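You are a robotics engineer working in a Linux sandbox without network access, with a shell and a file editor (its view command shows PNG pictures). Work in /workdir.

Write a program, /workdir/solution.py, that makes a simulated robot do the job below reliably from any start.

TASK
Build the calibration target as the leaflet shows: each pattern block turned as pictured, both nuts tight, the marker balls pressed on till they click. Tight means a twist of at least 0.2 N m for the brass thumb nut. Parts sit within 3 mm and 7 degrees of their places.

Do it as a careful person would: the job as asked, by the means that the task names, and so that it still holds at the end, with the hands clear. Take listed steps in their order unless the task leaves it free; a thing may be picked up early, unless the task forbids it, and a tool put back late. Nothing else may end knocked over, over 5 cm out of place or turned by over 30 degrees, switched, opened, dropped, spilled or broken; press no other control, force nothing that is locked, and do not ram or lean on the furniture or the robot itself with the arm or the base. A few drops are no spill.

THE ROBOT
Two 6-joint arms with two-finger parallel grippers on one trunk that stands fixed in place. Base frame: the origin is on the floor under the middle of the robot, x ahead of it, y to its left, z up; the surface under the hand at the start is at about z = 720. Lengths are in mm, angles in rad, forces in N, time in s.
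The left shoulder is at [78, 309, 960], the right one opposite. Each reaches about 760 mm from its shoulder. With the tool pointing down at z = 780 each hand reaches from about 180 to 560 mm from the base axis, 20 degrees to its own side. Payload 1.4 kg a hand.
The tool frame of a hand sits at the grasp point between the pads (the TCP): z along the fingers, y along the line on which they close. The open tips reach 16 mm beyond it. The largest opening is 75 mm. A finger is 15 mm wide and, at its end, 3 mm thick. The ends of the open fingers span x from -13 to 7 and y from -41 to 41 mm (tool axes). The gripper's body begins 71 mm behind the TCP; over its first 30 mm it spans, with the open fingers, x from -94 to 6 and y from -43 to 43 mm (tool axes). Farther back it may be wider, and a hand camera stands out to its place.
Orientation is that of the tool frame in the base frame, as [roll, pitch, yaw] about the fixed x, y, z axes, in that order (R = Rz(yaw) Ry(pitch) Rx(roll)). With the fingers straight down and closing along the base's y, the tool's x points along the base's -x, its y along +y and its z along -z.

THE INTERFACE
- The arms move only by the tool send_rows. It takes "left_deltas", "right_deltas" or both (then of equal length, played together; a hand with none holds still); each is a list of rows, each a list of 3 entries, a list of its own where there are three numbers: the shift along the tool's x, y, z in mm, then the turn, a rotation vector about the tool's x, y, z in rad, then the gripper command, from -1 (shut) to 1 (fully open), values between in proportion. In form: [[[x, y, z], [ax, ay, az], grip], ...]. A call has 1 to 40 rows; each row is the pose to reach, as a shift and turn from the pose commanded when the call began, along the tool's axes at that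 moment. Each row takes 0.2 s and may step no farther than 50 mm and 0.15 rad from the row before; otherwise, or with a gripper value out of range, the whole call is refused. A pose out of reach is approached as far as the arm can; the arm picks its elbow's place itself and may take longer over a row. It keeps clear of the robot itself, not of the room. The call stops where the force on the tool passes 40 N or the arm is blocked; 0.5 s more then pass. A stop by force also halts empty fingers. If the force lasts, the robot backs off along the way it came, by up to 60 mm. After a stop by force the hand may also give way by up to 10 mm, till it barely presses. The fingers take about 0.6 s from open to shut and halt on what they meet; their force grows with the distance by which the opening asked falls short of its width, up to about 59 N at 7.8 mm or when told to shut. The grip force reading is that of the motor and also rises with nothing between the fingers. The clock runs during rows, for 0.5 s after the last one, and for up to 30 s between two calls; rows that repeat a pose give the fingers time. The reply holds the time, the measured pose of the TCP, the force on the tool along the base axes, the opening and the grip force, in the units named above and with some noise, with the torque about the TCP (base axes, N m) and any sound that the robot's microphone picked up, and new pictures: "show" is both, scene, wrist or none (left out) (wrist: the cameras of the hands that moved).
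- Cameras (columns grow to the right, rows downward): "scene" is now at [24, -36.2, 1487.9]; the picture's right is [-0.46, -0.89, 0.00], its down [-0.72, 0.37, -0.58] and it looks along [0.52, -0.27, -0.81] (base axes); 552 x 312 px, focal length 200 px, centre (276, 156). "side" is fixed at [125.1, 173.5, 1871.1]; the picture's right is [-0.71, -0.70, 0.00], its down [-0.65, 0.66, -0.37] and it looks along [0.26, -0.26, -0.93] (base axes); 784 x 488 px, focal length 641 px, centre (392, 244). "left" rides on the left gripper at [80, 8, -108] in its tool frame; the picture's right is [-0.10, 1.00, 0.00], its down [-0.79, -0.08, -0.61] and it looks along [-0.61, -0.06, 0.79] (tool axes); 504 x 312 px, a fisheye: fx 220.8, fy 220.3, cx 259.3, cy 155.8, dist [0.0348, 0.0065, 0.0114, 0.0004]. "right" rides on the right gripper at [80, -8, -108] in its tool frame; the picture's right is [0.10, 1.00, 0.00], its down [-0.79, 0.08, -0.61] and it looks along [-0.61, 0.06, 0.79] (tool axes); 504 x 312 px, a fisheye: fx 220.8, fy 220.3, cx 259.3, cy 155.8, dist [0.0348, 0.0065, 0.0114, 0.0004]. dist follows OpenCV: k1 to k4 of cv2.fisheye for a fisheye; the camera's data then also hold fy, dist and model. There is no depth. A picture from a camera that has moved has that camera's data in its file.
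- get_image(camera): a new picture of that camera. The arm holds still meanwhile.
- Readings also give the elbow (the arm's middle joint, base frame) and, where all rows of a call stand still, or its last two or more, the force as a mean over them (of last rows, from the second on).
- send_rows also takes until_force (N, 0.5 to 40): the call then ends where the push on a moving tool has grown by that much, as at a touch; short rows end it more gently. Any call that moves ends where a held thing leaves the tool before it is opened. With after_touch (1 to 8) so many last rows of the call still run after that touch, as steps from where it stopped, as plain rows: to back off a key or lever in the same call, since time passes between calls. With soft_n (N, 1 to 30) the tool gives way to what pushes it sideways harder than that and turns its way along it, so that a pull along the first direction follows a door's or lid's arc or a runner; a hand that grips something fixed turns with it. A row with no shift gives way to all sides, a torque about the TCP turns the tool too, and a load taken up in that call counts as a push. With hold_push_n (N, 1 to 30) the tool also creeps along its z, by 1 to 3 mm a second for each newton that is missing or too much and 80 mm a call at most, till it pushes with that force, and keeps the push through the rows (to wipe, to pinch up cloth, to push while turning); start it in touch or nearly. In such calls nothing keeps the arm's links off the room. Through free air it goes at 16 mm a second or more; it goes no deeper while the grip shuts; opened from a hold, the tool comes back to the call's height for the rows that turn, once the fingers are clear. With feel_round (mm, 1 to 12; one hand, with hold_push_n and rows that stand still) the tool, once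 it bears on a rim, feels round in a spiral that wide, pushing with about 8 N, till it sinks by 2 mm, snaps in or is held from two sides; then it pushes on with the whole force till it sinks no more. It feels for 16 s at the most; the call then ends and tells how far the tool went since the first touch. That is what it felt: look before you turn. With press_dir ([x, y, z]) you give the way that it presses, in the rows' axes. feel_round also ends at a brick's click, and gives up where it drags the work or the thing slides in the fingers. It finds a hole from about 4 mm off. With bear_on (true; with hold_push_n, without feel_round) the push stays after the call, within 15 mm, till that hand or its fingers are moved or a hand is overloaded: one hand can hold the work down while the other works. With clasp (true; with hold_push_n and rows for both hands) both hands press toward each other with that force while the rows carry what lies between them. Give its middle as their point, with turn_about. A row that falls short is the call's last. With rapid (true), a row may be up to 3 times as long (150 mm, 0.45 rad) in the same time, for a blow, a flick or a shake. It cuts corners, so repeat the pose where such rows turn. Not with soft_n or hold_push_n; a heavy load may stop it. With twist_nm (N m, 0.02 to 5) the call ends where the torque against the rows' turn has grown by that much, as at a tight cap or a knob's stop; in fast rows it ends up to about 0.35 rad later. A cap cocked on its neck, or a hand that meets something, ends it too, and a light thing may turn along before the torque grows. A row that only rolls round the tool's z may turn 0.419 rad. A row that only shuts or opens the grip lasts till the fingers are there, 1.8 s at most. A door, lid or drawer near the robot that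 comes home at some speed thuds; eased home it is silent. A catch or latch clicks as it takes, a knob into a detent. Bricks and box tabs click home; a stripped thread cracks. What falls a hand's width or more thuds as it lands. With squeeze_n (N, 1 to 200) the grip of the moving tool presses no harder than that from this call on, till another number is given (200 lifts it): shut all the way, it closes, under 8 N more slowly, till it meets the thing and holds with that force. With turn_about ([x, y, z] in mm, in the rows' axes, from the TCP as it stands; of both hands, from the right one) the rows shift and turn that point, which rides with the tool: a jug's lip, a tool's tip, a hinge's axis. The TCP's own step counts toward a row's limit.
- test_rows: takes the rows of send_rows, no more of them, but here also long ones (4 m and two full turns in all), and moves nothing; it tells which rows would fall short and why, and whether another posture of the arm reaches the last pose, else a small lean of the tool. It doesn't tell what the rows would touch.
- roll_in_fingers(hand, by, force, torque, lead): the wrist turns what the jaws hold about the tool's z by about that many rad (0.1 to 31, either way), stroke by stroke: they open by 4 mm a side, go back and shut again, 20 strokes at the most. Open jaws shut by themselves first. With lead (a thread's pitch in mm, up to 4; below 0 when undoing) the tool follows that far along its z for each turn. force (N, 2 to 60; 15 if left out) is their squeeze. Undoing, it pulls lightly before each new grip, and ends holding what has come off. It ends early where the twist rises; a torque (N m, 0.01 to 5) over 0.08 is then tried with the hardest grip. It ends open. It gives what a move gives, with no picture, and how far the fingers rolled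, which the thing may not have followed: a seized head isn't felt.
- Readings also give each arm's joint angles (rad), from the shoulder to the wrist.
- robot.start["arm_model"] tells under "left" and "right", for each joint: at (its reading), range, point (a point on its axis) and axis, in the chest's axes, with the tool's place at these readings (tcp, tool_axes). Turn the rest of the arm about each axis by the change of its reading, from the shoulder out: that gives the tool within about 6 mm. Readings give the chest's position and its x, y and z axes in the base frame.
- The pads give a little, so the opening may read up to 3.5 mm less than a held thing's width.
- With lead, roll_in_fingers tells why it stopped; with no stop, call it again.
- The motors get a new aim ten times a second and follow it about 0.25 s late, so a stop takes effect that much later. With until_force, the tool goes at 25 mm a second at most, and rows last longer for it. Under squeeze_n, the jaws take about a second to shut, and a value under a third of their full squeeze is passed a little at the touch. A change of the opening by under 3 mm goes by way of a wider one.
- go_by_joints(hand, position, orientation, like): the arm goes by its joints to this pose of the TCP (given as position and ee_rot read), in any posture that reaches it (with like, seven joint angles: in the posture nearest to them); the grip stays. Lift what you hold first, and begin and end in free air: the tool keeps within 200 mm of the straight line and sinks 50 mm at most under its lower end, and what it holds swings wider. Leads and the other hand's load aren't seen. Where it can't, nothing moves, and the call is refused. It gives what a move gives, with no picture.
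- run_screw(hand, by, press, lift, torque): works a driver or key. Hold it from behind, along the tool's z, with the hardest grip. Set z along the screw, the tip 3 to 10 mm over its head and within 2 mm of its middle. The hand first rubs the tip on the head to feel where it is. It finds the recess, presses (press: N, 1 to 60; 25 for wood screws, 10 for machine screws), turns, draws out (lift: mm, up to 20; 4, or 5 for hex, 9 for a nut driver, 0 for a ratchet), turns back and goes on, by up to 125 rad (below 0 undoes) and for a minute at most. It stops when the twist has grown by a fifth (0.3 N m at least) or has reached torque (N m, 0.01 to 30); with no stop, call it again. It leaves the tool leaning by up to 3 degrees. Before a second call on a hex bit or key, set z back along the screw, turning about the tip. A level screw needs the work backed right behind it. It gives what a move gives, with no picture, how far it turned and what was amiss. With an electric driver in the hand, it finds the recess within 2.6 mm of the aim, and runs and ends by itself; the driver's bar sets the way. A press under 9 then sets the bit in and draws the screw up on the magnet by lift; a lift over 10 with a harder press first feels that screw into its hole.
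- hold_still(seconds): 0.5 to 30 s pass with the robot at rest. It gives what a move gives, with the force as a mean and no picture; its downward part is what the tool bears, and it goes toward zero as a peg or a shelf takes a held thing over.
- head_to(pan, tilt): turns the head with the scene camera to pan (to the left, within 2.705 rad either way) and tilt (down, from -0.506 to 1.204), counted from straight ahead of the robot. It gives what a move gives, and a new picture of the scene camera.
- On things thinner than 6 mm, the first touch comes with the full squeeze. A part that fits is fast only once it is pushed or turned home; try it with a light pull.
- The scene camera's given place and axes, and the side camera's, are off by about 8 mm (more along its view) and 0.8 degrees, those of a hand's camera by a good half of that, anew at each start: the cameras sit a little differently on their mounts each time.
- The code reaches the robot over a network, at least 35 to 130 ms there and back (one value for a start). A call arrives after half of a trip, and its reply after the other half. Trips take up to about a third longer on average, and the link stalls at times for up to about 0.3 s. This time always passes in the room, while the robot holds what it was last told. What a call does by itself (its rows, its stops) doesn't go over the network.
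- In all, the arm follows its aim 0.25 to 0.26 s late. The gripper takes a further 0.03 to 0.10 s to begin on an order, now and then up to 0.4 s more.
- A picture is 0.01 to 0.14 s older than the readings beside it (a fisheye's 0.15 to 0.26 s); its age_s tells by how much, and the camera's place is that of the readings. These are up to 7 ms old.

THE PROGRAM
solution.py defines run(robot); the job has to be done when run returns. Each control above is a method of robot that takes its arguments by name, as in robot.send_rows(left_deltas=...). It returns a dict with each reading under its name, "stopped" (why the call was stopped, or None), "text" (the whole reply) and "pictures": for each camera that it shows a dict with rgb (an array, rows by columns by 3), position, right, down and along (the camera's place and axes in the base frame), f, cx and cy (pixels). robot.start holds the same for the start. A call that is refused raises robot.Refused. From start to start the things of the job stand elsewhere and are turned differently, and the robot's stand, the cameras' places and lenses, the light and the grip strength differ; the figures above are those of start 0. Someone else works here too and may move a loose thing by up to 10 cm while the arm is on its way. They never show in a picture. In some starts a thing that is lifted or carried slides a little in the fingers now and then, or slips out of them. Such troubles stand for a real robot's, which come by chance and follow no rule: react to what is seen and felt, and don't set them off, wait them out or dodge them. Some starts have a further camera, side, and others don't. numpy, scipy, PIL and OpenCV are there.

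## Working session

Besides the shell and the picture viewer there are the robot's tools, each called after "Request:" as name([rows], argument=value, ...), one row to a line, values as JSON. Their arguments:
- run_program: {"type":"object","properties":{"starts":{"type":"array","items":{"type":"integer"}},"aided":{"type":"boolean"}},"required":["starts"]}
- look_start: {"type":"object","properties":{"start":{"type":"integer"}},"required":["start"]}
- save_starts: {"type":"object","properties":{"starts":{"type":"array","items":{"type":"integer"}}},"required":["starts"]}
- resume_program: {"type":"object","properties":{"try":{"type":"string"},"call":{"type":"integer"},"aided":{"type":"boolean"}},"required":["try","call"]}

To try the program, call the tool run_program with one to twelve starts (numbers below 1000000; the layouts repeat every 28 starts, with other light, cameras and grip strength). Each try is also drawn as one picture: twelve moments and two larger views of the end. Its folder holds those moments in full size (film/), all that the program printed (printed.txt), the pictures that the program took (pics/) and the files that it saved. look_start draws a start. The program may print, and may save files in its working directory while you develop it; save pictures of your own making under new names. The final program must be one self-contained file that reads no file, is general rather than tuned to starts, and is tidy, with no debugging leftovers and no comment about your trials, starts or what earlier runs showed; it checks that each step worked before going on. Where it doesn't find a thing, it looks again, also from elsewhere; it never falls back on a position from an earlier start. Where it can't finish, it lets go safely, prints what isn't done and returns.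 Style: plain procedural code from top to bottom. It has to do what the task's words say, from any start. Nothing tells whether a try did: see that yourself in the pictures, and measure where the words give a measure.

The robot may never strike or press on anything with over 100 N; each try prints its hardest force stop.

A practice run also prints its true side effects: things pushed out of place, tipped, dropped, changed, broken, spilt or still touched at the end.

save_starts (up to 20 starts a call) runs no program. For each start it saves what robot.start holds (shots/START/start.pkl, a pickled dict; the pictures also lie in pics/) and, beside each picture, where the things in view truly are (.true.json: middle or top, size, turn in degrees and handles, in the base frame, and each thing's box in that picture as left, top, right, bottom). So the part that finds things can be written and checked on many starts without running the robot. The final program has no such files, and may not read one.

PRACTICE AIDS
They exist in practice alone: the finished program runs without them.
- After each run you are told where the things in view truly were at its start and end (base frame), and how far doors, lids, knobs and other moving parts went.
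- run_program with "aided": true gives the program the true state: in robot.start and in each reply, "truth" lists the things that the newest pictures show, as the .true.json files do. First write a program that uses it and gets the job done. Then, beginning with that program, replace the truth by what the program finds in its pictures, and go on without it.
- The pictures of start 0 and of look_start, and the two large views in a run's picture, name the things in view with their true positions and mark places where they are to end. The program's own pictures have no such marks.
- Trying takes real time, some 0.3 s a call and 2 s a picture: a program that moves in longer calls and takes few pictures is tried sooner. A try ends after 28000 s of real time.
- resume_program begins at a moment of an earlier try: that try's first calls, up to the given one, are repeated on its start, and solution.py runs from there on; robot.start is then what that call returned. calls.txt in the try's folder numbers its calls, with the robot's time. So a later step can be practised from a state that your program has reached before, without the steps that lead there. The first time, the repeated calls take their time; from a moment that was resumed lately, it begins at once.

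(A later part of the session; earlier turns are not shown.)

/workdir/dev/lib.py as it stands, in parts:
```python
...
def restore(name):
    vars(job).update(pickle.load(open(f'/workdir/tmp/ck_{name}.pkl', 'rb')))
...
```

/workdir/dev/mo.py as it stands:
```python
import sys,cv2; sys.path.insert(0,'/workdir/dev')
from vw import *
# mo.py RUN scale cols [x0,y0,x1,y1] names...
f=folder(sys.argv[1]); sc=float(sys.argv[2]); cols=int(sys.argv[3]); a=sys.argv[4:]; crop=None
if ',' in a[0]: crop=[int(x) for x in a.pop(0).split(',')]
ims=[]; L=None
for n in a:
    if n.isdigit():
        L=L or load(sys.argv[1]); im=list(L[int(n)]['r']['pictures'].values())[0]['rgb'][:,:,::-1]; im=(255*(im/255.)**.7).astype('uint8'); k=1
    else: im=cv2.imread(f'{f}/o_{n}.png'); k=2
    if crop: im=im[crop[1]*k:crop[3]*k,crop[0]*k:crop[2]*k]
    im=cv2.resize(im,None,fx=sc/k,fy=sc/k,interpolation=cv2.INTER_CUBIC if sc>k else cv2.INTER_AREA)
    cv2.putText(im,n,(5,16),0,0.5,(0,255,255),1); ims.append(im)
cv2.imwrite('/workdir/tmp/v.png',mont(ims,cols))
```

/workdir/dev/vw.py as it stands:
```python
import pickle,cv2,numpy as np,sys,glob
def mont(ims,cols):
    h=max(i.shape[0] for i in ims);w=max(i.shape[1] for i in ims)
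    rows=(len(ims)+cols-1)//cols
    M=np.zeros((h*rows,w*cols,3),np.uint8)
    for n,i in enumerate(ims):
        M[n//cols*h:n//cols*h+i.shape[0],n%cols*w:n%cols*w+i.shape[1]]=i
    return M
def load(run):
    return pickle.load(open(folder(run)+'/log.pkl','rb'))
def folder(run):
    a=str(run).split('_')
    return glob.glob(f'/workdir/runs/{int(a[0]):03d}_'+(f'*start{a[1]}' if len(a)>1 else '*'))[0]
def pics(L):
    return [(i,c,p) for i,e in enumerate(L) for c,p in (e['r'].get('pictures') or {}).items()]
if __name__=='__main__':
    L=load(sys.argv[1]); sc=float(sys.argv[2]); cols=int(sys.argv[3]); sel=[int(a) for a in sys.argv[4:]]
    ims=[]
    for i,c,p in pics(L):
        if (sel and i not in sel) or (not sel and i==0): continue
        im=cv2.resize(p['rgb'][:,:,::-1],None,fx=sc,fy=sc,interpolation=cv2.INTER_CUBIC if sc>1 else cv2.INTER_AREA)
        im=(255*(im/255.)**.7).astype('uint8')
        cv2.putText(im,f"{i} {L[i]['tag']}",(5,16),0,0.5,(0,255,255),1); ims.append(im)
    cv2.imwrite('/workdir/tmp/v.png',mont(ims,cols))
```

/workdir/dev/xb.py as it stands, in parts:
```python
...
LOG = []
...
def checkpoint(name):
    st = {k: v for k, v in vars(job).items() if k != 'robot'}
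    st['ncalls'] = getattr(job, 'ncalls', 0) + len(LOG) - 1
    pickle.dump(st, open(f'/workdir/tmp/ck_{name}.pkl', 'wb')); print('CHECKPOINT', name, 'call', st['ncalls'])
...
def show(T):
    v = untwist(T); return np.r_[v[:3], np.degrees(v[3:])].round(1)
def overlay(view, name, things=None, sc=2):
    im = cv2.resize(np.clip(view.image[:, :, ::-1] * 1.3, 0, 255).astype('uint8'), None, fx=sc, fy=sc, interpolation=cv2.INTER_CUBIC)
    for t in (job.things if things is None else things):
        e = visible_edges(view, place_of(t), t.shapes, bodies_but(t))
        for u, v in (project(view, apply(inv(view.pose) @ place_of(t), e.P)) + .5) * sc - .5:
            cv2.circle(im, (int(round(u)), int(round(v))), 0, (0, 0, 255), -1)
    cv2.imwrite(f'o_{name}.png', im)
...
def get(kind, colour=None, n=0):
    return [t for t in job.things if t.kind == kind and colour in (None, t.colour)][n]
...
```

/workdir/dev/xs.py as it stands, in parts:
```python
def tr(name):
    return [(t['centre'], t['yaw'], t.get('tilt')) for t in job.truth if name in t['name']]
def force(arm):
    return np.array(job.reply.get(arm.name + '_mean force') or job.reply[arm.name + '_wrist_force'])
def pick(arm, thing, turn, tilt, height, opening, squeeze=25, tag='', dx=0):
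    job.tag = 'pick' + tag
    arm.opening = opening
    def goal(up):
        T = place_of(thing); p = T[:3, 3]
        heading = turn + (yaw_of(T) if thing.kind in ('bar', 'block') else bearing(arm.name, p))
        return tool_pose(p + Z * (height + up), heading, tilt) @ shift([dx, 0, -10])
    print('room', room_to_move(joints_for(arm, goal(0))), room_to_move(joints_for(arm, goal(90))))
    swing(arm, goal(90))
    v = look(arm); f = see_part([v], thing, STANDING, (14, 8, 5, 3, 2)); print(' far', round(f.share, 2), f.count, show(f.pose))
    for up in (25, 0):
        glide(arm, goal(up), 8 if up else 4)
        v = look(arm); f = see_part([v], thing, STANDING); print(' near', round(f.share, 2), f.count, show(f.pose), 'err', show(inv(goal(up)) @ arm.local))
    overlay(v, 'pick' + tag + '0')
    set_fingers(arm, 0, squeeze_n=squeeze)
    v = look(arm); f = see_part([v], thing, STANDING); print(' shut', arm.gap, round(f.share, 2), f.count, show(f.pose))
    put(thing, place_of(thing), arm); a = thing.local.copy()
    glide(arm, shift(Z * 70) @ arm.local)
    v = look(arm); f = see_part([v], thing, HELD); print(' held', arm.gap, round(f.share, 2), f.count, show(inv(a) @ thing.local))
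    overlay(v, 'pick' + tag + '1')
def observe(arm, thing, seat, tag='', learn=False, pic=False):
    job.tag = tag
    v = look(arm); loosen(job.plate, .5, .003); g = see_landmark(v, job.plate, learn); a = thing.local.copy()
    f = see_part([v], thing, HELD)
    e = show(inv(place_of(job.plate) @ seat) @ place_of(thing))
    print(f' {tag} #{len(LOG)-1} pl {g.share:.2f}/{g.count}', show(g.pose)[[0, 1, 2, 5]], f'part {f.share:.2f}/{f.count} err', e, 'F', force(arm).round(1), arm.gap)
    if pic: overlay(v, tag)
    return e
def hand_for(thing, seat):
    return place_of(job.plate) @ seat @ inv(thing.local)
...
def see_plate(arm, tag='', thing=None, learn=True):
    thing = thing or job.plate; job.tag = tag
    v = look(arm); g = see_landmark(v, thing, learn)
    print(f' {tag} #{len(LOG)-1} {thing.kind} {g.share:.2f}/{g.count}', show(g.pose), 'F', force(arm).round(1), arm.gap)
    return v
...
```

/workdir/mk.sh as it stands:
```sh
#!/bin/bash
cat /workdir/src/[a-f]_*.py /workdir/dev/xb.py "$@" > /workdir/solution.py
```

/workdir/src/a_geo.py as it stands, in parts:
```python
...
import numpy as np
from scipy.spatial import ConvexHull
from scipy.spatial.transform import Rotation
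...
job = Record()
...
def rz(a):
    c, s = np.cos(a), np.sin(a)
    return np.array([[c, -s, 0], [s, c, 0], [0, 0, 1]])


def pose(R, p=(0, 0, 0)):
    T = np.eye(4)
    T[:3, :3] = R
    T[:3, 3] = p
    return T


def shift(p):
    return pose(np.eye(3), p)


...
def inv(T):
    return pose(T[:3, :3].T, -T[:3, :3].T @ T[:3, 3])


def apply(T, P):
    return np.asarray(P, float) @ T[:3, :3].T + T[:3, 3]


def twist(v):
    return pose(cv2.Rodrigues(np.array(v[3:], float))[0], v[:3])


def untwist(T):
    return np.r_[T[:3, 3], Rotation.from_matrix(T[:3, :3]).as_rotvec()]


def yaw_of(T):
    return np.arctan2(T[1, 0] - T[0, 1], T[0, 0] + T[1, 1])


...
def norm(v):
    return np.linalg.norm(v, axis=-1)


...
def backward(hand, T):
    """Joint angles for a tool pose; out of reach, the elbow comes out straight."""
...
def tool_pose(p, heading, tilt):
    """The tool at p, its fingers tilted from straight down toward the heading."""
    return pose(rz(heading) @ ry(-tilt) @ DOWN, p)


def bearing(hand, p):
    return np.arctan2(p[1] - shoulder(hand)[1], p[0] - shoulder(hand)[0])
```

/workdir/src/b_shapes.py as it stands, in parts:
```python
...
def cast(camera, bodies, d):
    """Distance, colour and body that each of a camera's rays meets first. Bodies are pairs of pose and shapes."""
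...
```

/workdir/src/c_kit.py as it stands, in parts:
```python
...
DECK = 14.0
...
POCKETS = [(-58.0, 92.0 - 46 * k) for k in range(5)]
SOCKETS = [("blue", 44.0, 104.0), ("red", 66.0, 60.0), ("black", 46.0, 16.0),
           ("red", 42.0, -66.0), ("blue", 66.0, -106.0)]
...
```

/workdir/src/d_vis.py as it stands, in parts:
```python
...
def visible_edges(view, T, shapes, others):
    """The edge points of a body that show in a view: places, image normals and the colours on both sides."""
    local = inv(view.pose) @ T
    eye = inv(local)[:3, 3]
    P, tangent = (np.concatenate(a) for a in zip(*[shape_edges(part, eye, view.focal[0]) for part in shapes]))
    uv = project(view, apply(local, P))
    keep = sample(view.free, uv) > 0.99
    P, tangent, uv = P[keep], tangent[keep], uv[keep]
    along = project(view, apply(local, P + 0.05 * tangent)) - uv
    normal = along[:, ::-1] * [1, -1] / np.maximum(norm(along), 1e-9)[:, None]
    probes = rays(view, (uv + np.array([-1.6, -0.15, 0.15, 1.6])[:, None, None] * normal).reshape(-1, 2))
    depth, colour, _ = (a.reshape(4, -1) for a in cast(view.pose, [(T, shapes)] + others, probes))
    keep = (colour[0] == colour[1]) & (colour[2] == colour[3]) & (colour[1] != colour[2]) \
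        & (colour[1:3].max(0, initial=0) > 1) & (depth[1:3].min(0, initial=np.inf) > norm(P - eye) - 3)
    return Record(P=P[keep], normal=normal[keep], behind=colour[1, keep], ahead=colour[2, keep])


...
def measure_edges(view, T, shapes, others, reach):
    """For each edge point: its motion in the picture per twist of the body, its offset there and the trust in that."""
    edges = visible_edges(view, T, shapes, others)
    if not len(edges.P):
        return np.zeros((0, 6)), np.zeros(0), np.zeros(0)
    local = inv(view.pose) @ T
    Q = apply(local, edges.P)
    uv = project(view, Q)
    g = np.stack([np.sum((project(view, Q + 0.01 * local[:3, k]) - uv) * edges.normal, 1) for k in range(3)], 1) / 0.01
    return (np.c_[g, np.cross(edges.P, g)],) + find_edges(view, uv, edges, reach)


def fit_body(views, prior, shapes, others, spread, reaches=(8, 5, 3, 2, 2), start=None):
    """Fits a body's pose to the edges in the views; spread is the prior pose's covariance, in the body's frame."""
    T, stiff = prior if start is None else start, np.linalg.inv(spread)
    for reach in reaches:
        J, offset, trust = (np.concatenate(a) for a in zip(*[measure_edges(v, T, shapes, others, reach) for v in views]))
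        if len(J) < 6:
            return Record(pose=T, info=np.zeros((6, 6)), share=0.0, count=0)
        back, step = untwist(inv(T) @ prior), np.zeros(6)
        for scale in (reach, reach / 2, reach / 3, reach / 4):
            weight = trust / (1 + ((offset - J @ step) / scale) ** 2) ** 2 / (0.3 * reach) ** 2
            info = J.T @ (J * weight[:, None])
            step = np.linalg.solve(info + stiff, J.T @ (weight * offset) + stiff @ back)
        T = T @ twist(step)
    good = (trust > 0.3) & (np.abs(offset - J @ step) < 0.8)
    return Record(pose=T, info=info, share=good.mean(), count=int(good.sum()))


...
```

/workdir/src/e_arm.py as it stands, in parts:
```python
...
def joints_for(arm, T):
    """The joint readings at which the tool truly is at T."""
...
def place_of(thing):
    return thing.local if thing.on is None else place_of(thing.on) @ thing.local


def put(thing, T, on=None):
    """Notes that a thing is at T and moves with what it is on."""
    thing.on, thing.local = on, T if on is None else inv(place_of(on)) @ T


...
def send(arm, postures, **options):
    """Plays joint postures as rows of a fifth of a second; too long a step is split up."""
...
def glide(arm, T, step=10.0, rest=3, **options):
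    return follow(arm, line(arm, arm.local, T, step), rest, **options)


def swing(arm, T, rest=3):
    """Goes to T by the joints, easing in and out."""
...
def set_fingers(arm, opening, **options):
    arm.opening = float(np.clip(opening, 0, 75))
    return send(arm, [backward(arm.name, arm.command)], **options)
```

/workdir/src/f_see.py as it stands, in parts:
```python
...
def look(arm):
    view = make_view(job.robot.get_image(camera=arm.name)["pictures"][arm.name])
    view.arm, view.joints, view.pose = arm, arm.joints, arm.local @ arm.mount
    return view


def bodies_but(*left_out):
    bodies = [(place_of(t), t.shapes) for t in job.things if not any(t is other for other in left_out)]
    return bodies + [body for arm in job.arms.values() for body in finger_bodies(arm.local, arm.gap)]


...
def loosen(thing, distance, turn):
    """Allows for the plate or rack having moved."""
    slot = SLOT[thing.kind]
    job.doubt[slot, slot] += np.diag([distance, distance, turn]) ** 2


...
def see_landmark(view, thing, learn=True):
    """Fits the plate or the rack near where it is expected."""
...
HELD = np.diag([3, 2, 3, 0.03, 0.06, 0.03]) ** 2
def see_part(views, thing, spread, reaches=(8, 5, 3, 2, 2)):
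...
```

```bash
cd /workdir
cat >> dev/xs.py <<'EOF'
def nudge(arm, T, step=2., rest=3, gain=1., **kw):
    """move the command by the change from the present pose to T"""
    q0 = backward(arm.name, arm.command); dq = (joints_for(arm, T) - arm.joints) * gain
    n = int(norm(T[:3, 3] - arm.local[:3, 3]) / step) + 1
    return send(arm, [q0 + dq * (k + 1) / n for k in range(n)] + [q0 + dq] * rest, **kw)
def err(arm, thing, seat):
    v = look(arm); loosen(job.plate, .3, .002); see_landmark(v, job.plate, False); see_part([v], thing, HELD); job.view = v
    return show(inv(place_of(job.plate) @ seat) @ place_of(thing))
def capture(arm, thing, seat, rim, offs, deep=10):
    for dx, dy in offs:
        off = shift([dx, dy, 0])
        glide(arm, shift(Z * 14) @ arm.local, 6, rest=0)
        glide(arm, hand_for(thing, seat @ off @ shift(Z * (rim + 35))), 8, rest=0)
        glide(arm, hand_for(thing, seat @ off @ shift(Z * (rim + 14))), 4)
        e0 = err(arm, thing, seat)
        nudge(arm, hand_for(thing, seat @ off @ shift(Z * (rim + 8))))
        e1 = err(arm, thing, seat)
        nudge(arm, hand_for(thing, seat @ off @ shift(Z * (rim + 2.5))))
        e2 = err(arm, thing, seat)
        nudge(arm, shift(Z * (rim - e2[2] - deep)) @ arm.local)
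        e3 = err(arm, thing, seat)
        print((dx, dy), e0[:3], e1[:3], e2[:3], '->', e3, force(arm).round(), 'IN' if e3[2] < rim - 3 else '--', len(LOG) - 1)
EOF
cat > dev/x6.py <<'EOF'
def main():
    restore('d'); arm = job.arms['right']; b = get('block', 'yellow')
    pick(arm, b, np.pi / 2, .2, 18, 52, 30, 'blk')
    seat = pose(rz(-np.pi / 2), [*POCKETS[2], DECK])
    swing(arm, hand_for(b, seat @ shift(Z * 60)))
    observe(arm, b, seat, 'k60', True, True)
    capture(arm, b, seat, 8, [(0, 0), (1, 0), (-1, 0), (0, 1), (0, -1), (2, 0), (-2, 0), (0, 2), (0, -2), (0, 0)])
    overlay(job.view, 'k0'); checkpoint('e')
EOF
./mk.sh dev/xs.py dev/x6.py
```

```text
(no output)
```

Request:
resume_program(try="014_start0", call=43, aided=true)

```text
start 0: the program ran to its end; ended at 211 s after 112 calls; force stops 0; side effects: cal plate is still touched; cal yellow is still touched; picture: runs/015_start0/film.png
truly, at the start (base frame, mm): green pattern block middle [347.0, -465.0, 732.0], turned 56.0 degrees; white pattern block middle [650.0, -399.0, 732.0], turned 141.0 degrees; orange pattern block middle [371.0, -94.0, 732.0], turned -137.0 degrees; purple pattern block middle [461.0, -332.0, 732.0], turned -144.0 degrees; yellow pattern block middle [353.0, -226.0, 732.0], turned 154.0 degrees; striped scale bar middle [311.0, 26.0, 727.0], turned 96.0 degrees; round bubble level middle [518.0, -382.0, 729.0], turned 163.0 degrees; blue marker post middle [594.0, 195.0, 773.0], turned -2.0 degrees; red marker post middle [597.0, 301.0, 761.0], turned -2.0 degrees; black marker post middle [590.0, 89.0, 786.0], turned -2.0 degrees; red marker post middle [596.0, 248.0, 761.0], turned -2.0 degrees; blue marker post middle [592.0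, 142.0, 773.0], turned -2.0 degrees; brass thumb nut middle [348.0, -158.0, 728.0], turned -36.0 degrees; brass thumb nut middle [561.0, -293.0, 728.0], turned -4.0 degrees; marker ball middle [534.0, 303.0, 744.0], turned -2.0 degrees; marker ball middle [532.0, 250.0, 744.0], turned -2.0 degrees
truly, at the end (base frame, mm): green pattern block middle [347.0, -465.0, 732.0], turned 56.0 degrees; white pattern block middle [650.0, -399.0, 732.0], turned 141.0 degrees; orange pattern block middle [371.0, -94.0, 732.0], turned -137.0 degrees; purple pattern block middle [461.0, -332.0, 732.0], turned -144.0 degrees; yellow pattern block middle [441.0, -98.0, 748.0], turned 178.0 degrees; striped scale bar middle [311.0, 26.0, 727.0], turned 96.0 degrees; round bubble level middle [518.0, -382.0, 729.0], turned 163.0 degrees; blue marker post middle [594.0, 195.0, 773.0], turned -2.0 degrees; red marker post middle [597.0, 301.0, 761.0], turned -2.0 degrees; black marker post middle [590.0, 89.0, 786.0], turned -2.0 degrees; red marker post middle [596.0, 248.0, 761.0], turned -2.0 degrees; blue marker post middle [592.0, 142.0, 773.0], turned -2.0 degrees; brass thumb nut middle [348.0, -158.0, 728.0], turned -36.0 degrees; brass thumb nut middle [561.0, -293.0, 728.0], turned -4.0 degrees; marker ball middle [534.0, 303.0, 744.0], turned -2.0 degrees; marker ball middle [532.0, 250.0, 744.0], turned -2.0 degrees
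room 0.4992055351453635 0.4711366373678365
 far 1.0 125 [ 355.6 -229.3  719.3    0.    -0.1 -116.2]
 near 1.0 155 [ 355.3 -229.7  718.8    0.    -0.1 -116.5] err [-0.8  0.8 -0.1  0.2  0.2 -0.3]
 near 1.0 173 [ 355.7 -229.7  718.5   -0.1   -0.1 -116.5] err [ 0.7 -0.7 -0.1  0.4  0.4 -0.1]
 shut 31.5 0.88 148 [ 354.3 -231.4  718.8   -0.1   -0.1 -116.6]
 held 31.5 0.78 130 [ 0.1  0.   0.5  1.3 -0.1 -0.1]
 k60 #12 pl 0.99/838 [ 501.1 -100.7  719.8   -2. ] part 0.89/153 err [ 3.1  0.3 56.  -1.5 -0.4 -0.5] F [-3.2 -2.   0. ] 31.5
(0, 0) [-1.2 -0.5 21.8] [-0.7 -1.5 13.7] [-0.2 -0.5 12.2] -> [-0.  -1.2  1.7 -0.3  0.4  0.1] [ 0. -0.  3.] IN 22
(1, 0) [-0.3  1.2 21.4] [ 0.6 -0.6 15.3] [ 0.4 -0.4 11.3] -> [ 0.3 -1.3  1.8 -0.2  0.1  0.1] [0. 0. 4.] IN 32
(-1, 0) [-0.4  1.  21. ] [ 0.5 -1.3 14.1] [-0.9  0.8 11.9] -> [-1.   1.4  8.   0.4 -0.2  0.3] [-2. -2.  6.] -- 42
(0, 1) [-0.5  0.1 21.2] [-2.2  0.4 15.8] [-1.3 -0.5  9.7] -> [-0.3 -1.2  1.8 -0.6  0.3 -0. ] [0. 0. 4.] IN 52
(0, -1) [-0.1  0.4 21.9] [ 1.  -2.  13.4] [-0.2 -0.4 10.7] -> [-0.4 -1.   1.9  0.   0.3  0.1] [-0. -0.  3.] IN 62
(2, 0) [ 0.7 -0.4 20.1] [ 1.1 -1.2 14.7] [ 1.6 -2.3  9.9] -> [ 1.7 -2.   8.3 -0.2 -0.2  0.2] [-3. -1.  6.] -- 72
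(-2, 0) [-0.1 -0.5 18.3] [-0.7  0.5 15.9] [-3.1  0.8 13.2] -> [-3.9  1.7  8.2  0.1  0.5  0.1] [-1. -0.  6.] -- 82
(0, 2) [-0.7  1.6 21.1] [-0.5  1.2 15.1] [ 0.4  1.7 11.2] -> [ 0.3  1.5  8.1  0.   0.1 -0. ] [-3. -2.  5.] -- 92
(0, -2) [ 0.6 -1.7 20.8] [-0.5 -2.6 15.9] [-0.9 -2.3 10.6] -> [-1.4 -1.5  8.2  0.   0.4  0.3] [-1. -0.  7.] -- 102
(0, 0) [-1.9 -0.5 21.2] [-1.  -2.  14.7] [-1.2 -1.1 12.2] -> [-0.2 -0.8  1.8 -0.2  0.2  0.1] [-0.  0.  5.] IN 112
CHECKPOINT e call 155
```

```bash
cd /workdir && python3 dev/mo.py 15 3 3 170,60,340,220 pickblk0 k60 k0 42 82 112
```

```text
(no output)
```

View /workdir/tmp/v.png

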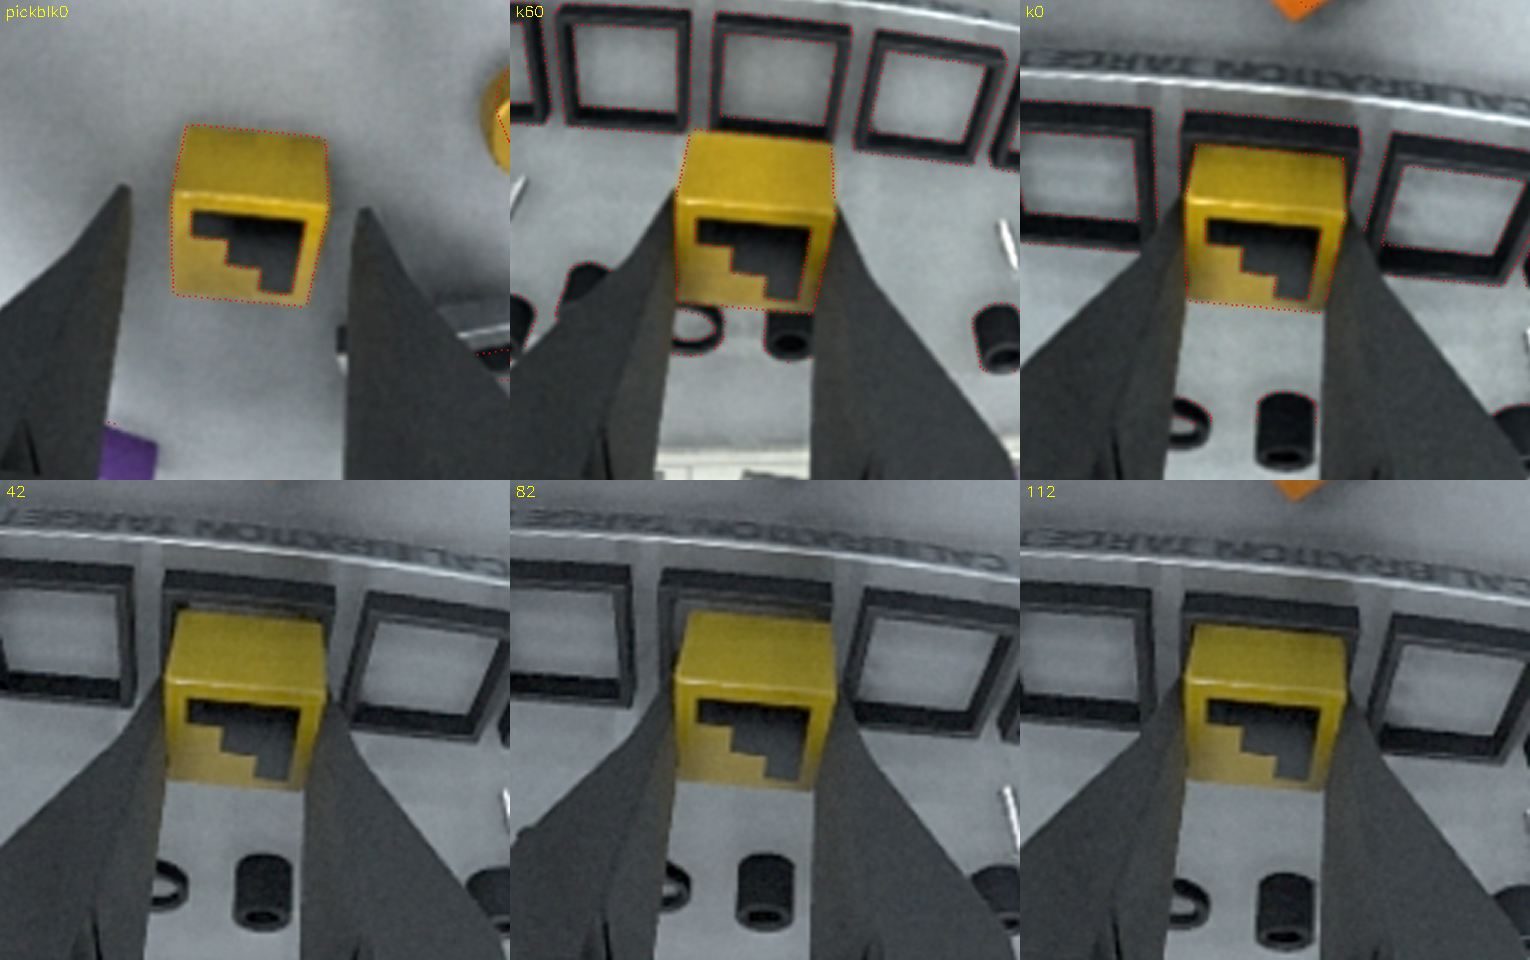

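```bash
cd /workdir
cat > dev/x7.py <<'EOF'
def main():
    restore('d'); arm = job.arms['right']
    swing(arm, tool_pose([370, -350, 930], 0, 0))
    arm = job.arms['left']; b = get('post', 'blue', 1)
    pick(arm, b, 0, .52, 55, 36, 40, 'post')
    T = place_of(b); R = rz(bearing('left', apply(place_of(job.plate), [44, 104, 0])) - bearing('left', T[:3, 3])) @ rz(yaw_of(T) - yaw_of(place_of(job.plate)))
    seat = pose(R, [*SOCKETS[0][1:], DECK])
    swing(arm, hand_for(b, seat @ shift(Z * 140))); glide(arm, hand_for(b, seat @ shift(Z * 60)))
    observe(arm, b, seat, 'k60', True, True)
    capture(arm, b, seat, 21, [(0, 0), (1, 0), (-1, 0), (0, 1), (0, -1), (2, 0), (-2, 0), (0, 2), (0, -2), (0, 0)])
    overlay(job.view, 'k0'); job.seat = seat; checkpoint('f')
EOF
python3 - <<'EOF'
s=open('/workdir/dev/xs.py').read()
s=s.replace("    glide(arm, shift(Z * 70) @ arm.local)\n    v = look(arm); f = see_part([v], thing, HELD)","    glide(arm, shift(Z * (130 if thing.kind in ('post', 'ball') else 70)) @ arm.local)\n    v = look(arm); f = see_part([v], thing, HELD)")
open('/workdir/dev/xs.py','w').write(s)
EOF
./mk.sh dev/xs.py dev/x7.py
```

```text
(no output)
```

Request:
resume_program(try="014_start0", call=43, aided=true)

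```text
start 0: the program ran to its end; ended at 219 s after 114 calls; force stops 0; side effects: cal post0 is still touched; picture: runs/016_start0/film.png
truly, at the start (base frame, mm): green pattern block middle [347.0, -465.0, 732.0], turned 56.0 degrees; white pattern block middle [650.0, -399.0, 732.0], turned 141.0 degrees; orange pattern block middle [371.0, -94.0, 732.0], turned -137.0 degrees; purple pattern block middle [461.0, -332.0, 732.0], turned -144.0 degrees; yellow pattern block middle [353.0, -226.0, 732.0], turned 154.0 degrees; striped scale bar middle [311.0, 26.0, 727.0], turned 96.0 degrees; round bubble level middle [518.0, -382.0, 729.0], turned 163.0 degrees; blue marker post middle [594.0, 195.0, 773.0], turned -2.0 degrees; red marker post middle [597.0, 301.0, 761.0], turned -2.0 degrees; black marker post middle [590.0, 89.0, 786.0], turned -2.0 degrees; red marker post middle [596.0, 248.0, 761.0], turned -2.0 degrees; blue marker post middle [592.0, 142.0, 773.0], turned -2.0 degrees; brass thumb nut middle [348.0, -158.0, 728.0], turned -36.0 degrees; brass thumb nut middle [561.0, -293.0, 728.0], turned -4.0 degrees; marker ball middle [534.0, 303.0, 744.0], turned -2.0 degrees; marker ball middle [532.0, 250.0, 744.0], turned -2.0 degrees
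truly, at the end (base frame, mm): green pattern block middle [347.0, -465.0, 732.0], turned 56.0 degrees; white pattern block middle [650.0, -399.0, 732.0], turned 141.0 degrees; orange pattern block middle [371.0, -94.0, 732.0], turned -137.0 degrees; purple pattern block middle [461.0, -332.0, 732.0], turned -144.0 degrees; yellow pattern block middle [353.0, -226.0, 732.0], turned 154.0 degrees; striped scale bar middle [311.0, 26.0, 727.0], turned 96.0 degrees; round bubble level middle [518.0, -382.0, 729.0], turned 163.0 degrees; blue marker post middle [545.0, 4.0, 793.0], turned -21.0 degrees; red marker post middle [597.0, 301.0, 761.0], turned -2.0 degrees; black marker post middle [590.0, 89.0, 786.0], turned -2.0 degrees; red marker post middle [595.0, 248.0, 761.0], turned -2.0 degrees; blue marker post middle [592.0, 142.0, 773.0], turned -2.0 degrees; brass thumb nut middle [348.0, -158.0, 728.0], turned -36.0 degrees; brass thumb nut middle [561.0, -293.0, 728.0], turned -4.0 degrees; marker ball middle [534.0, 303.0, 744.0], turned -2.0 degrees; marker ball middle [532.0, 250.0, 744.0], turned -2.0 degrees
room 0.25504338094008494 0.20955566154157795
 far 0.8 64 [600.8 189.8 729.1   0.1   0.   -2.3]
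 near 0.9 85 [599.9 189.7 725.2   0.2  -0.   -2.3] err [-2.8  0.2 -5.6 -0.   0.4  0.4]
 near 0.82 83 [601.1 189.1 724.8   0.2  -0.1  -2.3] err [ 2.1  0.1 -0.9 -0.   0.2  0.4]
 shut 10.6 0.63 31 [601.4 188.6 725.1   0.2  -0.   -2.3]
 held 10.6 0.84 74 [-1.5  0.1 -0.4  0.4  4.1  0. ]
 k60 #14 pl 0.92/533 [ 501.  -103.8  720.1   -2.3] part 0.92/77 err [-1.2 -0.1 61.1  0.3  0.5 -0.3] F [ 0.2 -0.1  1.5] 10.6
(0, 0) [-1.7 -0.4 36.2] [-4.4  0.2 22.8] [ 2.3 -0.8 24.5] -> [ 4.  -0.2 17.9 -0.2 -0.9 -0. ] [-0. -0.  2.] IN 24
(1, 0) [-1.1  1.  34.1] [-1.4  1.2 27.3] [ 3.4  1.2 22. ] -> [ 5.9  0.8 20.  -0.1 -0.7  0.2] [-1.  0.  3.] -- 34
(-1, 0) [-3.6  0.7 32. ] [-1.7 -0.1 28.1] [ 0.3 -1.2 25.8] -> [ 2.5 -0.6 13.4 -0.1 -0.3 -0. ] [ 0. -0.  1.] IN 44
(0, 1) [-1.4  0.2 35.1] [-0.5  0.  29.1] [-0.4  0.1 23.2] -> [ 2.5 -0.4 13.  -0.  -0.1 -0. ] [ 0. -1.  1.] IN 54
(0, -1) [-2.6  0.1 33.4] [-0.7 -0.2 26.9] [-0.9 -0.3 24.3] -> [ 4.1 -1.1 17.7 -0.  -1.3  0.1] [1. 0. 3.] IN 64
(2, 0) [-1.  -0.2 34.5] [ 2.6 -2.4 28.8] [ 1.1 -1.4 23. ] -> [ 2.3 -0.5 14.3 -0.1  0.3 -0. ] [ 0. -0.  1.] IN 74
(-2, 0) [-4.5  0.7 30.6] [-1.4  0.1 31.1] [-2.5  0.3 22.3] -> [ 2.6 -0.7 17.5 -0.4 -1.6 -0. ] [-0.  1.  1.] IN 84
(0, 2) [-1.9  0.5 35.2] [-2.7  0.6 25. ] [-0.4  0.4 22.9] -> [ 2.5 -0.1 16.1 -0.1 -0.3 -0.2] [-0. -0.  1.] IN 94
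(0, -2) [-2.1 -1.1 34.4] [-2.8 -0.8 25.5] [ 2.9 -1.9 23.9] -> [ 4.1 -1.1 17.9 -0.1 -1.4  0.1] [-2.  1.  2.] IN 104
(0, 0) [-2.2 -0.2 34.7] [-1.2 -0.1 29.6] [-0.8  0.1 20.4] -> [ 2.4 -0.4 14.4 -0.2 -0.3  0.1] [0. 0. 1.] IN 114
CHECKPOINT f call 157
```

```bash
cd /workdir && python3 dev/mo.py 16 2 3 130,0,380,230 pickpost0 pickpost1 k60 k0 34 112
```

```text
(no output)
```

View /workdir/tmp/v.png

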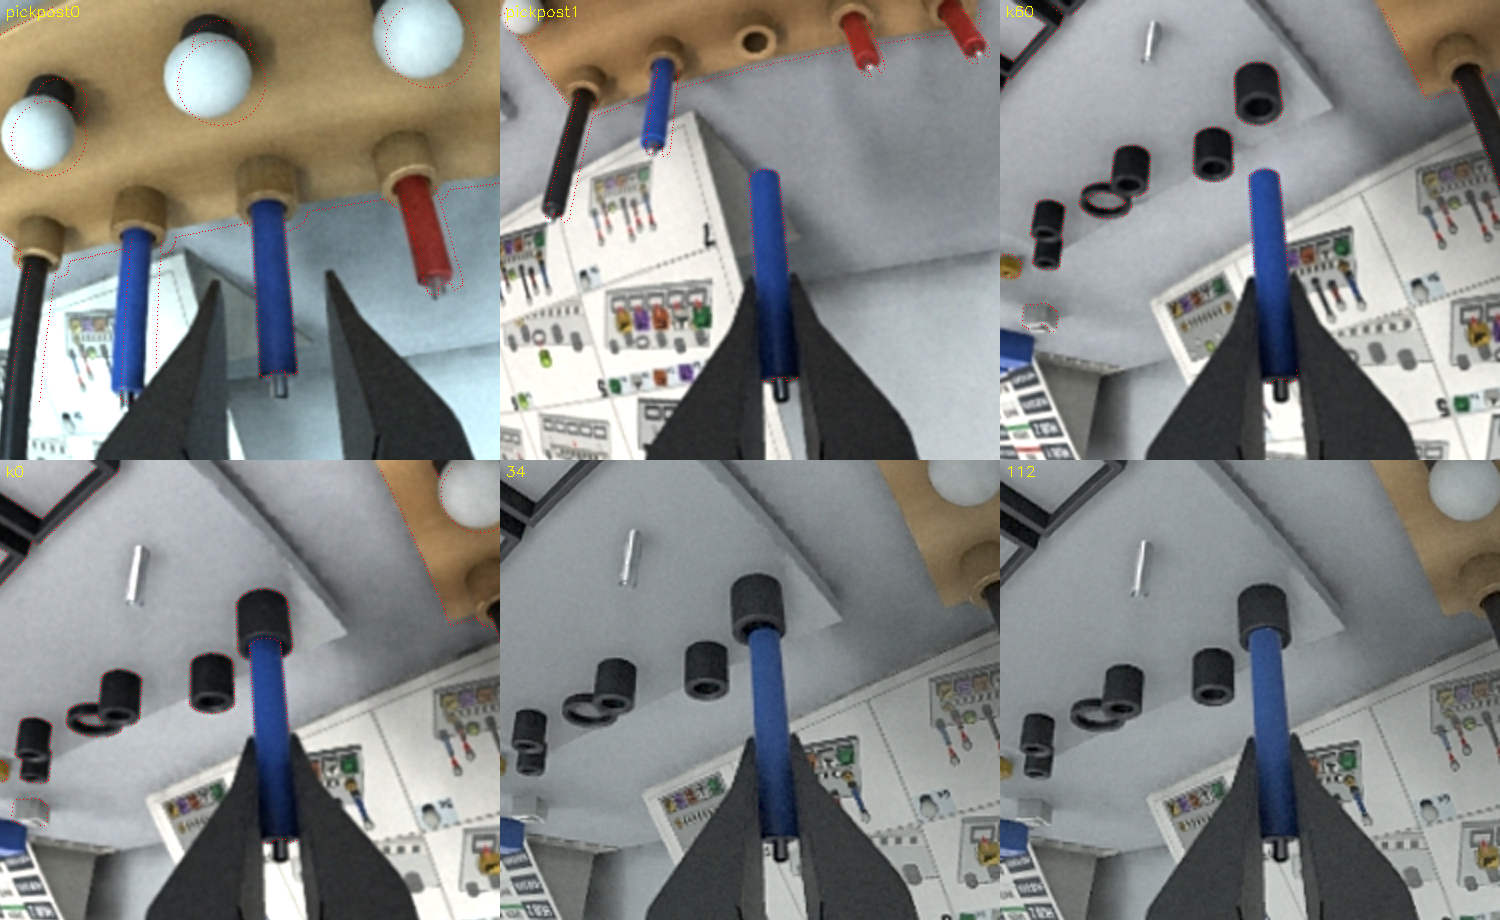

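```bash
cd /workdir && python3 - <<'EOF'
s=open('/workdir/src/d_vis.py').read()
s=s.replace("""    depth, colour, _ = (a.reshape(4, -1) for a in cast(view.pose, [(T, shapes)] + others, probes))""","""    depth, colour, owner = (a.reshape(4, -1) for a in cast(view.pose, [(T, shapes)] + others, probes))""")
s=s.replace("""    return Record(P=P[keep], normal=normal[keep], behind=colour[1, keep], ahead=colour[2, keep])""","""    return Record(P=P[keep], normal=normal[keep], behind=colour[1, keep], ahead=colour[2, keep],
                  outward=1.0 * (owner[1, keep] == 0) - (owner[2, keep] == 0))""")
s=s.replace("return np.zeros((0, 6)), np.zeros(0), np.zeros(0)","return np.zeros((0, 7)), np.zeros(0), np.zeros(0)")
s=s.replace("np.c_[g, np.cross(edges.P, g)]","np.c_[g, np.cross(edges.P, g), edges.outward]")
s=s.replace("""    T, stiff = prior if start is None else start, np.linalg.inv(spread)
""","""    T, stiff = prior if start is None else start, block_diag(np.linalg.inv(spread), 1 / 0.4 ** 2)
""")
s=s.replace("back, step = untwist(inv(T) @ prior), np.zeros(6)","back, step = np.r_[untwist(inv(T) @ prior), 0], np.zeros(7)")
s=s.replace("T = T @ twist(step)","T = T @ twist(step[:6])")
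s=s.replace("return Record(pose=T, info=info, share=good.mean(), count=int(good.sum()))","return Record(pose=T, info=info[:6, :6], share=good.mean(), count=int(good.sum()), swell=step[6])")
s=s.replace("share=0.0, count=0)","share=0.0, count=0, swell=0)")
open('/workdir/src/d_vis.py','w').write(s)
s=open('/workdir/src/a_geo.py').read()
s=s.replace("from scipy.spatial import","from scipy.linalg import block_diag\nfrom scipy.spatial import")
open('/workdir/src/a_geo.py','w').write(s)
s=open('/workdir/dev/xs.py').read()
s+='''
def pick_rack(arm, thing, tilt, height, opening, squeeze=200, tag=''):
    job.tag = 'pick' + tag; arm.opening = opening
    def goal(up):
        p = place_of(thing)[:3, 3]
        return tool_pose(p + Z * (height + up), bearing(arm.name, p), tilt) @ shift([0, 0, -8])
    swing(arm, goal(110)); loosen(job.rack, 3, .02); see_plate(arm, 'far', job.rack)
    for up in (25, 0):
        glide(arm, goal(up), 8 if up else 4); v = see_plate(arm, 'near', job.rack, False)
        f = fit_body([v], place_of(thing), thing.shapes, bodies_but(thing), np.diag([2, 2, .2, .005, .005, .01]) ** 2); print('   own fit', f.share, f.count, f.swell, show(inv(place_of(thing)) @ f.pose), show(inv(goal(up)) @ arm.local))
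    overlay(v, 'pick' + tag + '0')
    set_fingers(arm, 0, squeeze_n=squeeze); v = see_plate(arm, 'shut', job.rack, False)
    put(thing, place_of(thing), arm); thing.local[1, 3] = 0; thing.held = thing.local.copy()
    glide(arm, shift(Z * 130) @ arm.local)
    v = look(arm); f = see_part([v], thing, HELD); print(' held', arm.gap, round(f.share, 2), f.count, f.swell, show(inv(thing.held) @ thing.local))
    overlay(v, 'pick' + tag + '1')
def err2(arm, thing, target, seat, watcher, TS=np.diag([.5, .5, .5, .02, .02, .01]) ** 2):
    v = look(arm); loosen(job.plate, .3, .002); g = see_landmark(v, job.plate, False); P = place_of(job.plate)
    w = look(watcher); g2 = see_landmark(w, job.plate, False); w.pose = P @ inv(g2.pose) @ w.pose; put(job.plate, P)
    if target is not job.plate:
        target.local = target.seat.copy(); see_part([v, w], target, TS)
    thing.local = thing.held.copy(); f = see_part([v], thing, HELD); e1 = show(inv(place_of(target) @ seat) @ place_of(thing))
    thing.local = thing.held.copy(); f = see_part([v, w], thing, HELD); job.view, job.view2 = v, w
    e = show(inv(place_of(target) @ seat) @ place_of(thing)); job.mono = e1 - e
    if min(g.share, g2.share, f.share) < .6: print('   weak', g.share, g2.share, f.share)
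    return e
'''
open('/workdir/dev/xs.py','w').write(s)
EOF
cat > dev/x8.py <<'EOF'
def main():
    restore('f'); arm = job.arms['left']; post = get('post', 'blue', 1); W = job.arms['right']
    for k in range(2):
        nudge(arm, shift(Z * -13) @ arm.local); print(err(arm, post, job.seat), force(arm), tr('blue'))
    send(arm, [arm.joints]); set_fingers(arm, 36)
    post.seat = shift([44, 104, DECK]); put(post, place_of(job.plate) @ post.seat, job.plate)
    glide(arm, shift(Z * 90) @ arm.local); see_plate(arm, 'free'); print(tr('blue'))
    b = get('ball', None, 2)
    pick_rack(arm, b, .45, 18, 40, 200, 'ball')
    put(b, pose(rz(.3) @ place_of(b)[:3, :3], place_of(b)[:3, 3]), arm); b.held = b.held @ pose(rz(.3))
    swing(W, tool_pose([490, -150, 850], .55, .6))
    seat = shift(Z * 80)
    swing(arm, place_of(post) @ seat @ shift(Z * 60) @ inv(b.local))
    glide(arm, place_of(post) @ seat @ shift(Z * 22) @ inv(b.local), 5)
    print(err2(arm, b, post, seat, W), job.mono, show(inv(post.seat) @ post.local))
    overlay(job.view, 'a'); overlay(job.view2, 'b'); checkpoint('g')
EOF
./mk.sh dev/xs.py dev/x8.py
```

```text
(no output)
```

Request:
resume_program(try="016_start0", call=157, aided=true)

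```text
start 0: the program ran to its end; ended at 253 s after 23 calls; force stops 0; side effects: cal marker2 is still touched; picture: runs/017_start0/film.png
truly, at the start (base frame, mm): green pattern block middle [347.0, -465.0, 732.0], turned 56.0 degrees; white pattern block middle [650.0, -399.0, 732.0], turned 141.0 degrees; orange pattern block middle [371.0, -94.0, 732.0], turned -137.0 degrees; purple pattern block middle [461.0, -332.0, 732.0], turned -144.0 degrees; yellow pattern block middle [353.0, -226.0, 732.0], turned 154.0 degrees; striped scale bar middle [311.0, 26.0, 727.0], turned 96.0 degrees; round bubble level middle [518.0, -382.0, 729.0], turned 163.0 degrees; blue marker post middle [594.0, 195.0, 773.0], turned -2.0 degrees; red marker post middle [597.0, 301.0, 761.0], turned -2.0 degrees; black marker post middle [590.0, 89.0, 786.0], turned -2.0 degrees; red marker post middle [596.0, 248.0, 761.0], turned -2.0 degrees; blue marker post middle [592.0, 142.0, 773.0], turned -2.0 degrees; brass thumb nut middle [348.0, -158.0, 728.0], turned -36.0 degrees; brass thumb nut middle [561.0, -293.0, 728.0], turned -4.0 degrees; marker ball middle [534.0, 303.0, 744.0], turned -2.0 degrees; marker ball middle [532.0, 250.0, 744.0], turned -2.0 degrees
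truly, at the end (base frame, mm): green pattern block middle [347.0, -465.0, 732.0], turned 56.0 degrees; white pattern block middle [650.0, -399.0, 732.0], turned 141.0 degrees; orange pattern block middle [371.0, -94.0, 732.0], turned -137.0 degrees; purple pattern block middle [461.0, -332.0, 732.0], turned -144.0 degrees; yellow pattern block middle [353.0, -226.0, 732.0], turned 154.0 degrees; striped scale bar middle [311.0, 26.0, 727.0], turned 96.0 degrees; round bubble level middle [518.0, -382.0, 729.0], turned 163.0 degrees; blue marker post middle [547.0, 2.0, 777.0], turned -23.0 degrees; red marker post middle [597.0, 301.0, 761.0], turned -2.0 degrees; black marker post middle [590.0, 89.0, 786.0], turned -2.0 degrees; red marker post middle [595.0, 248.0, 761.0], turned -2.0 degrees; blue marker post middle [592.0, 142.0, 773.0], turned -2.0 degrees; brass thumb nut middle [348.0, -158.0, 728.0], turned -36.0 degrees; brass thumb nut middle [561.0, -293.0, 728.0], turned -4.0 degrees; marker ball middle [533.0, 303.0, 744.0], turned -2.0 degrees; marker ball middle [532.0, 250.0, 744.0], turned -2.0 degrees
[ 2.9 -0.5  6.7 -0.2 -0.6  0.1] [-0.3  -0.33  2.32] [([545.0, 3.0, 786.0], -21.0, 4), ([592.0, 142.0, 773.0], -2.0, 0)]
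[ 3.  -0.5  4.1 -0.2 -0.8  0.1] [-2.11  0.92  5.65] [([545.0, 3.0, 783.0], -21.0, 4), ([592.0, 142.0, 773.0], -2.0, 0)]
 free #8 plate 0.93/455 [ 503.1 -101.9  720.6   -0.1    0.1   -2.1] F [-0.1  0.  -1.6] 35.7
[([547.0, 2.0, 777.0], -23.0, 0), ([592.0, 142.0, 773.0], -2.0, 0)]
 far #10 rack 0.97/235 [564.3 196.  718.2   0.3   0.3  -2. ] F [ 5.2 -1.6 -0.3] 39.9
 near #12 rack 0.98/362 [563.7 193.9 717.8   0.4   0.2  -2. ] F [ 0.1 -0.1  2. ] 39.9
   own fit 0.9746835443037974 77 -0.16344265131171545 [ 0.2 -0.   0.  -0.  -0.  -0. ] [-0.1  2.6 -0.8 -0.3  0.1 -0.3]
 near #14 rack 0.94/343 [563.1 192.3 718.    0.4   0.3  -2.2] F [ 0.4 -0.   1.1] 39.9
   own fit 0.6904761904761905 58 -0.15701476968640768 [ 0.2 -0.1  0.  -0.  -0.   0. ] [-0.4  1.6 -0.5 -0.3  0.1 -0.2]
 shut #16 rack 0.96/370 [563.2 192.5 717.9   0.4   0.3  -2.1] F [0.2 0.2 2.8] 19.4
 held 19.4 0.66 44 -0.13001994956585614 [ 0.8 -1.   0.1 -2.4 -0.8 -0. ]
[-0.9  1.6 20.4  0.1  0.7 -0.3] [ 0.5 -0.3 -0.4  0.   0.3  0. ] [-0.2  0.2 -0.6  0.1  0.  -0. ]
CHECKPOINT g call 180
```

```bash
cd /workdir && python3 dev/mo.py 17 1.5 2 pickball0 pickball1 a b
```

```text
(no output)
```

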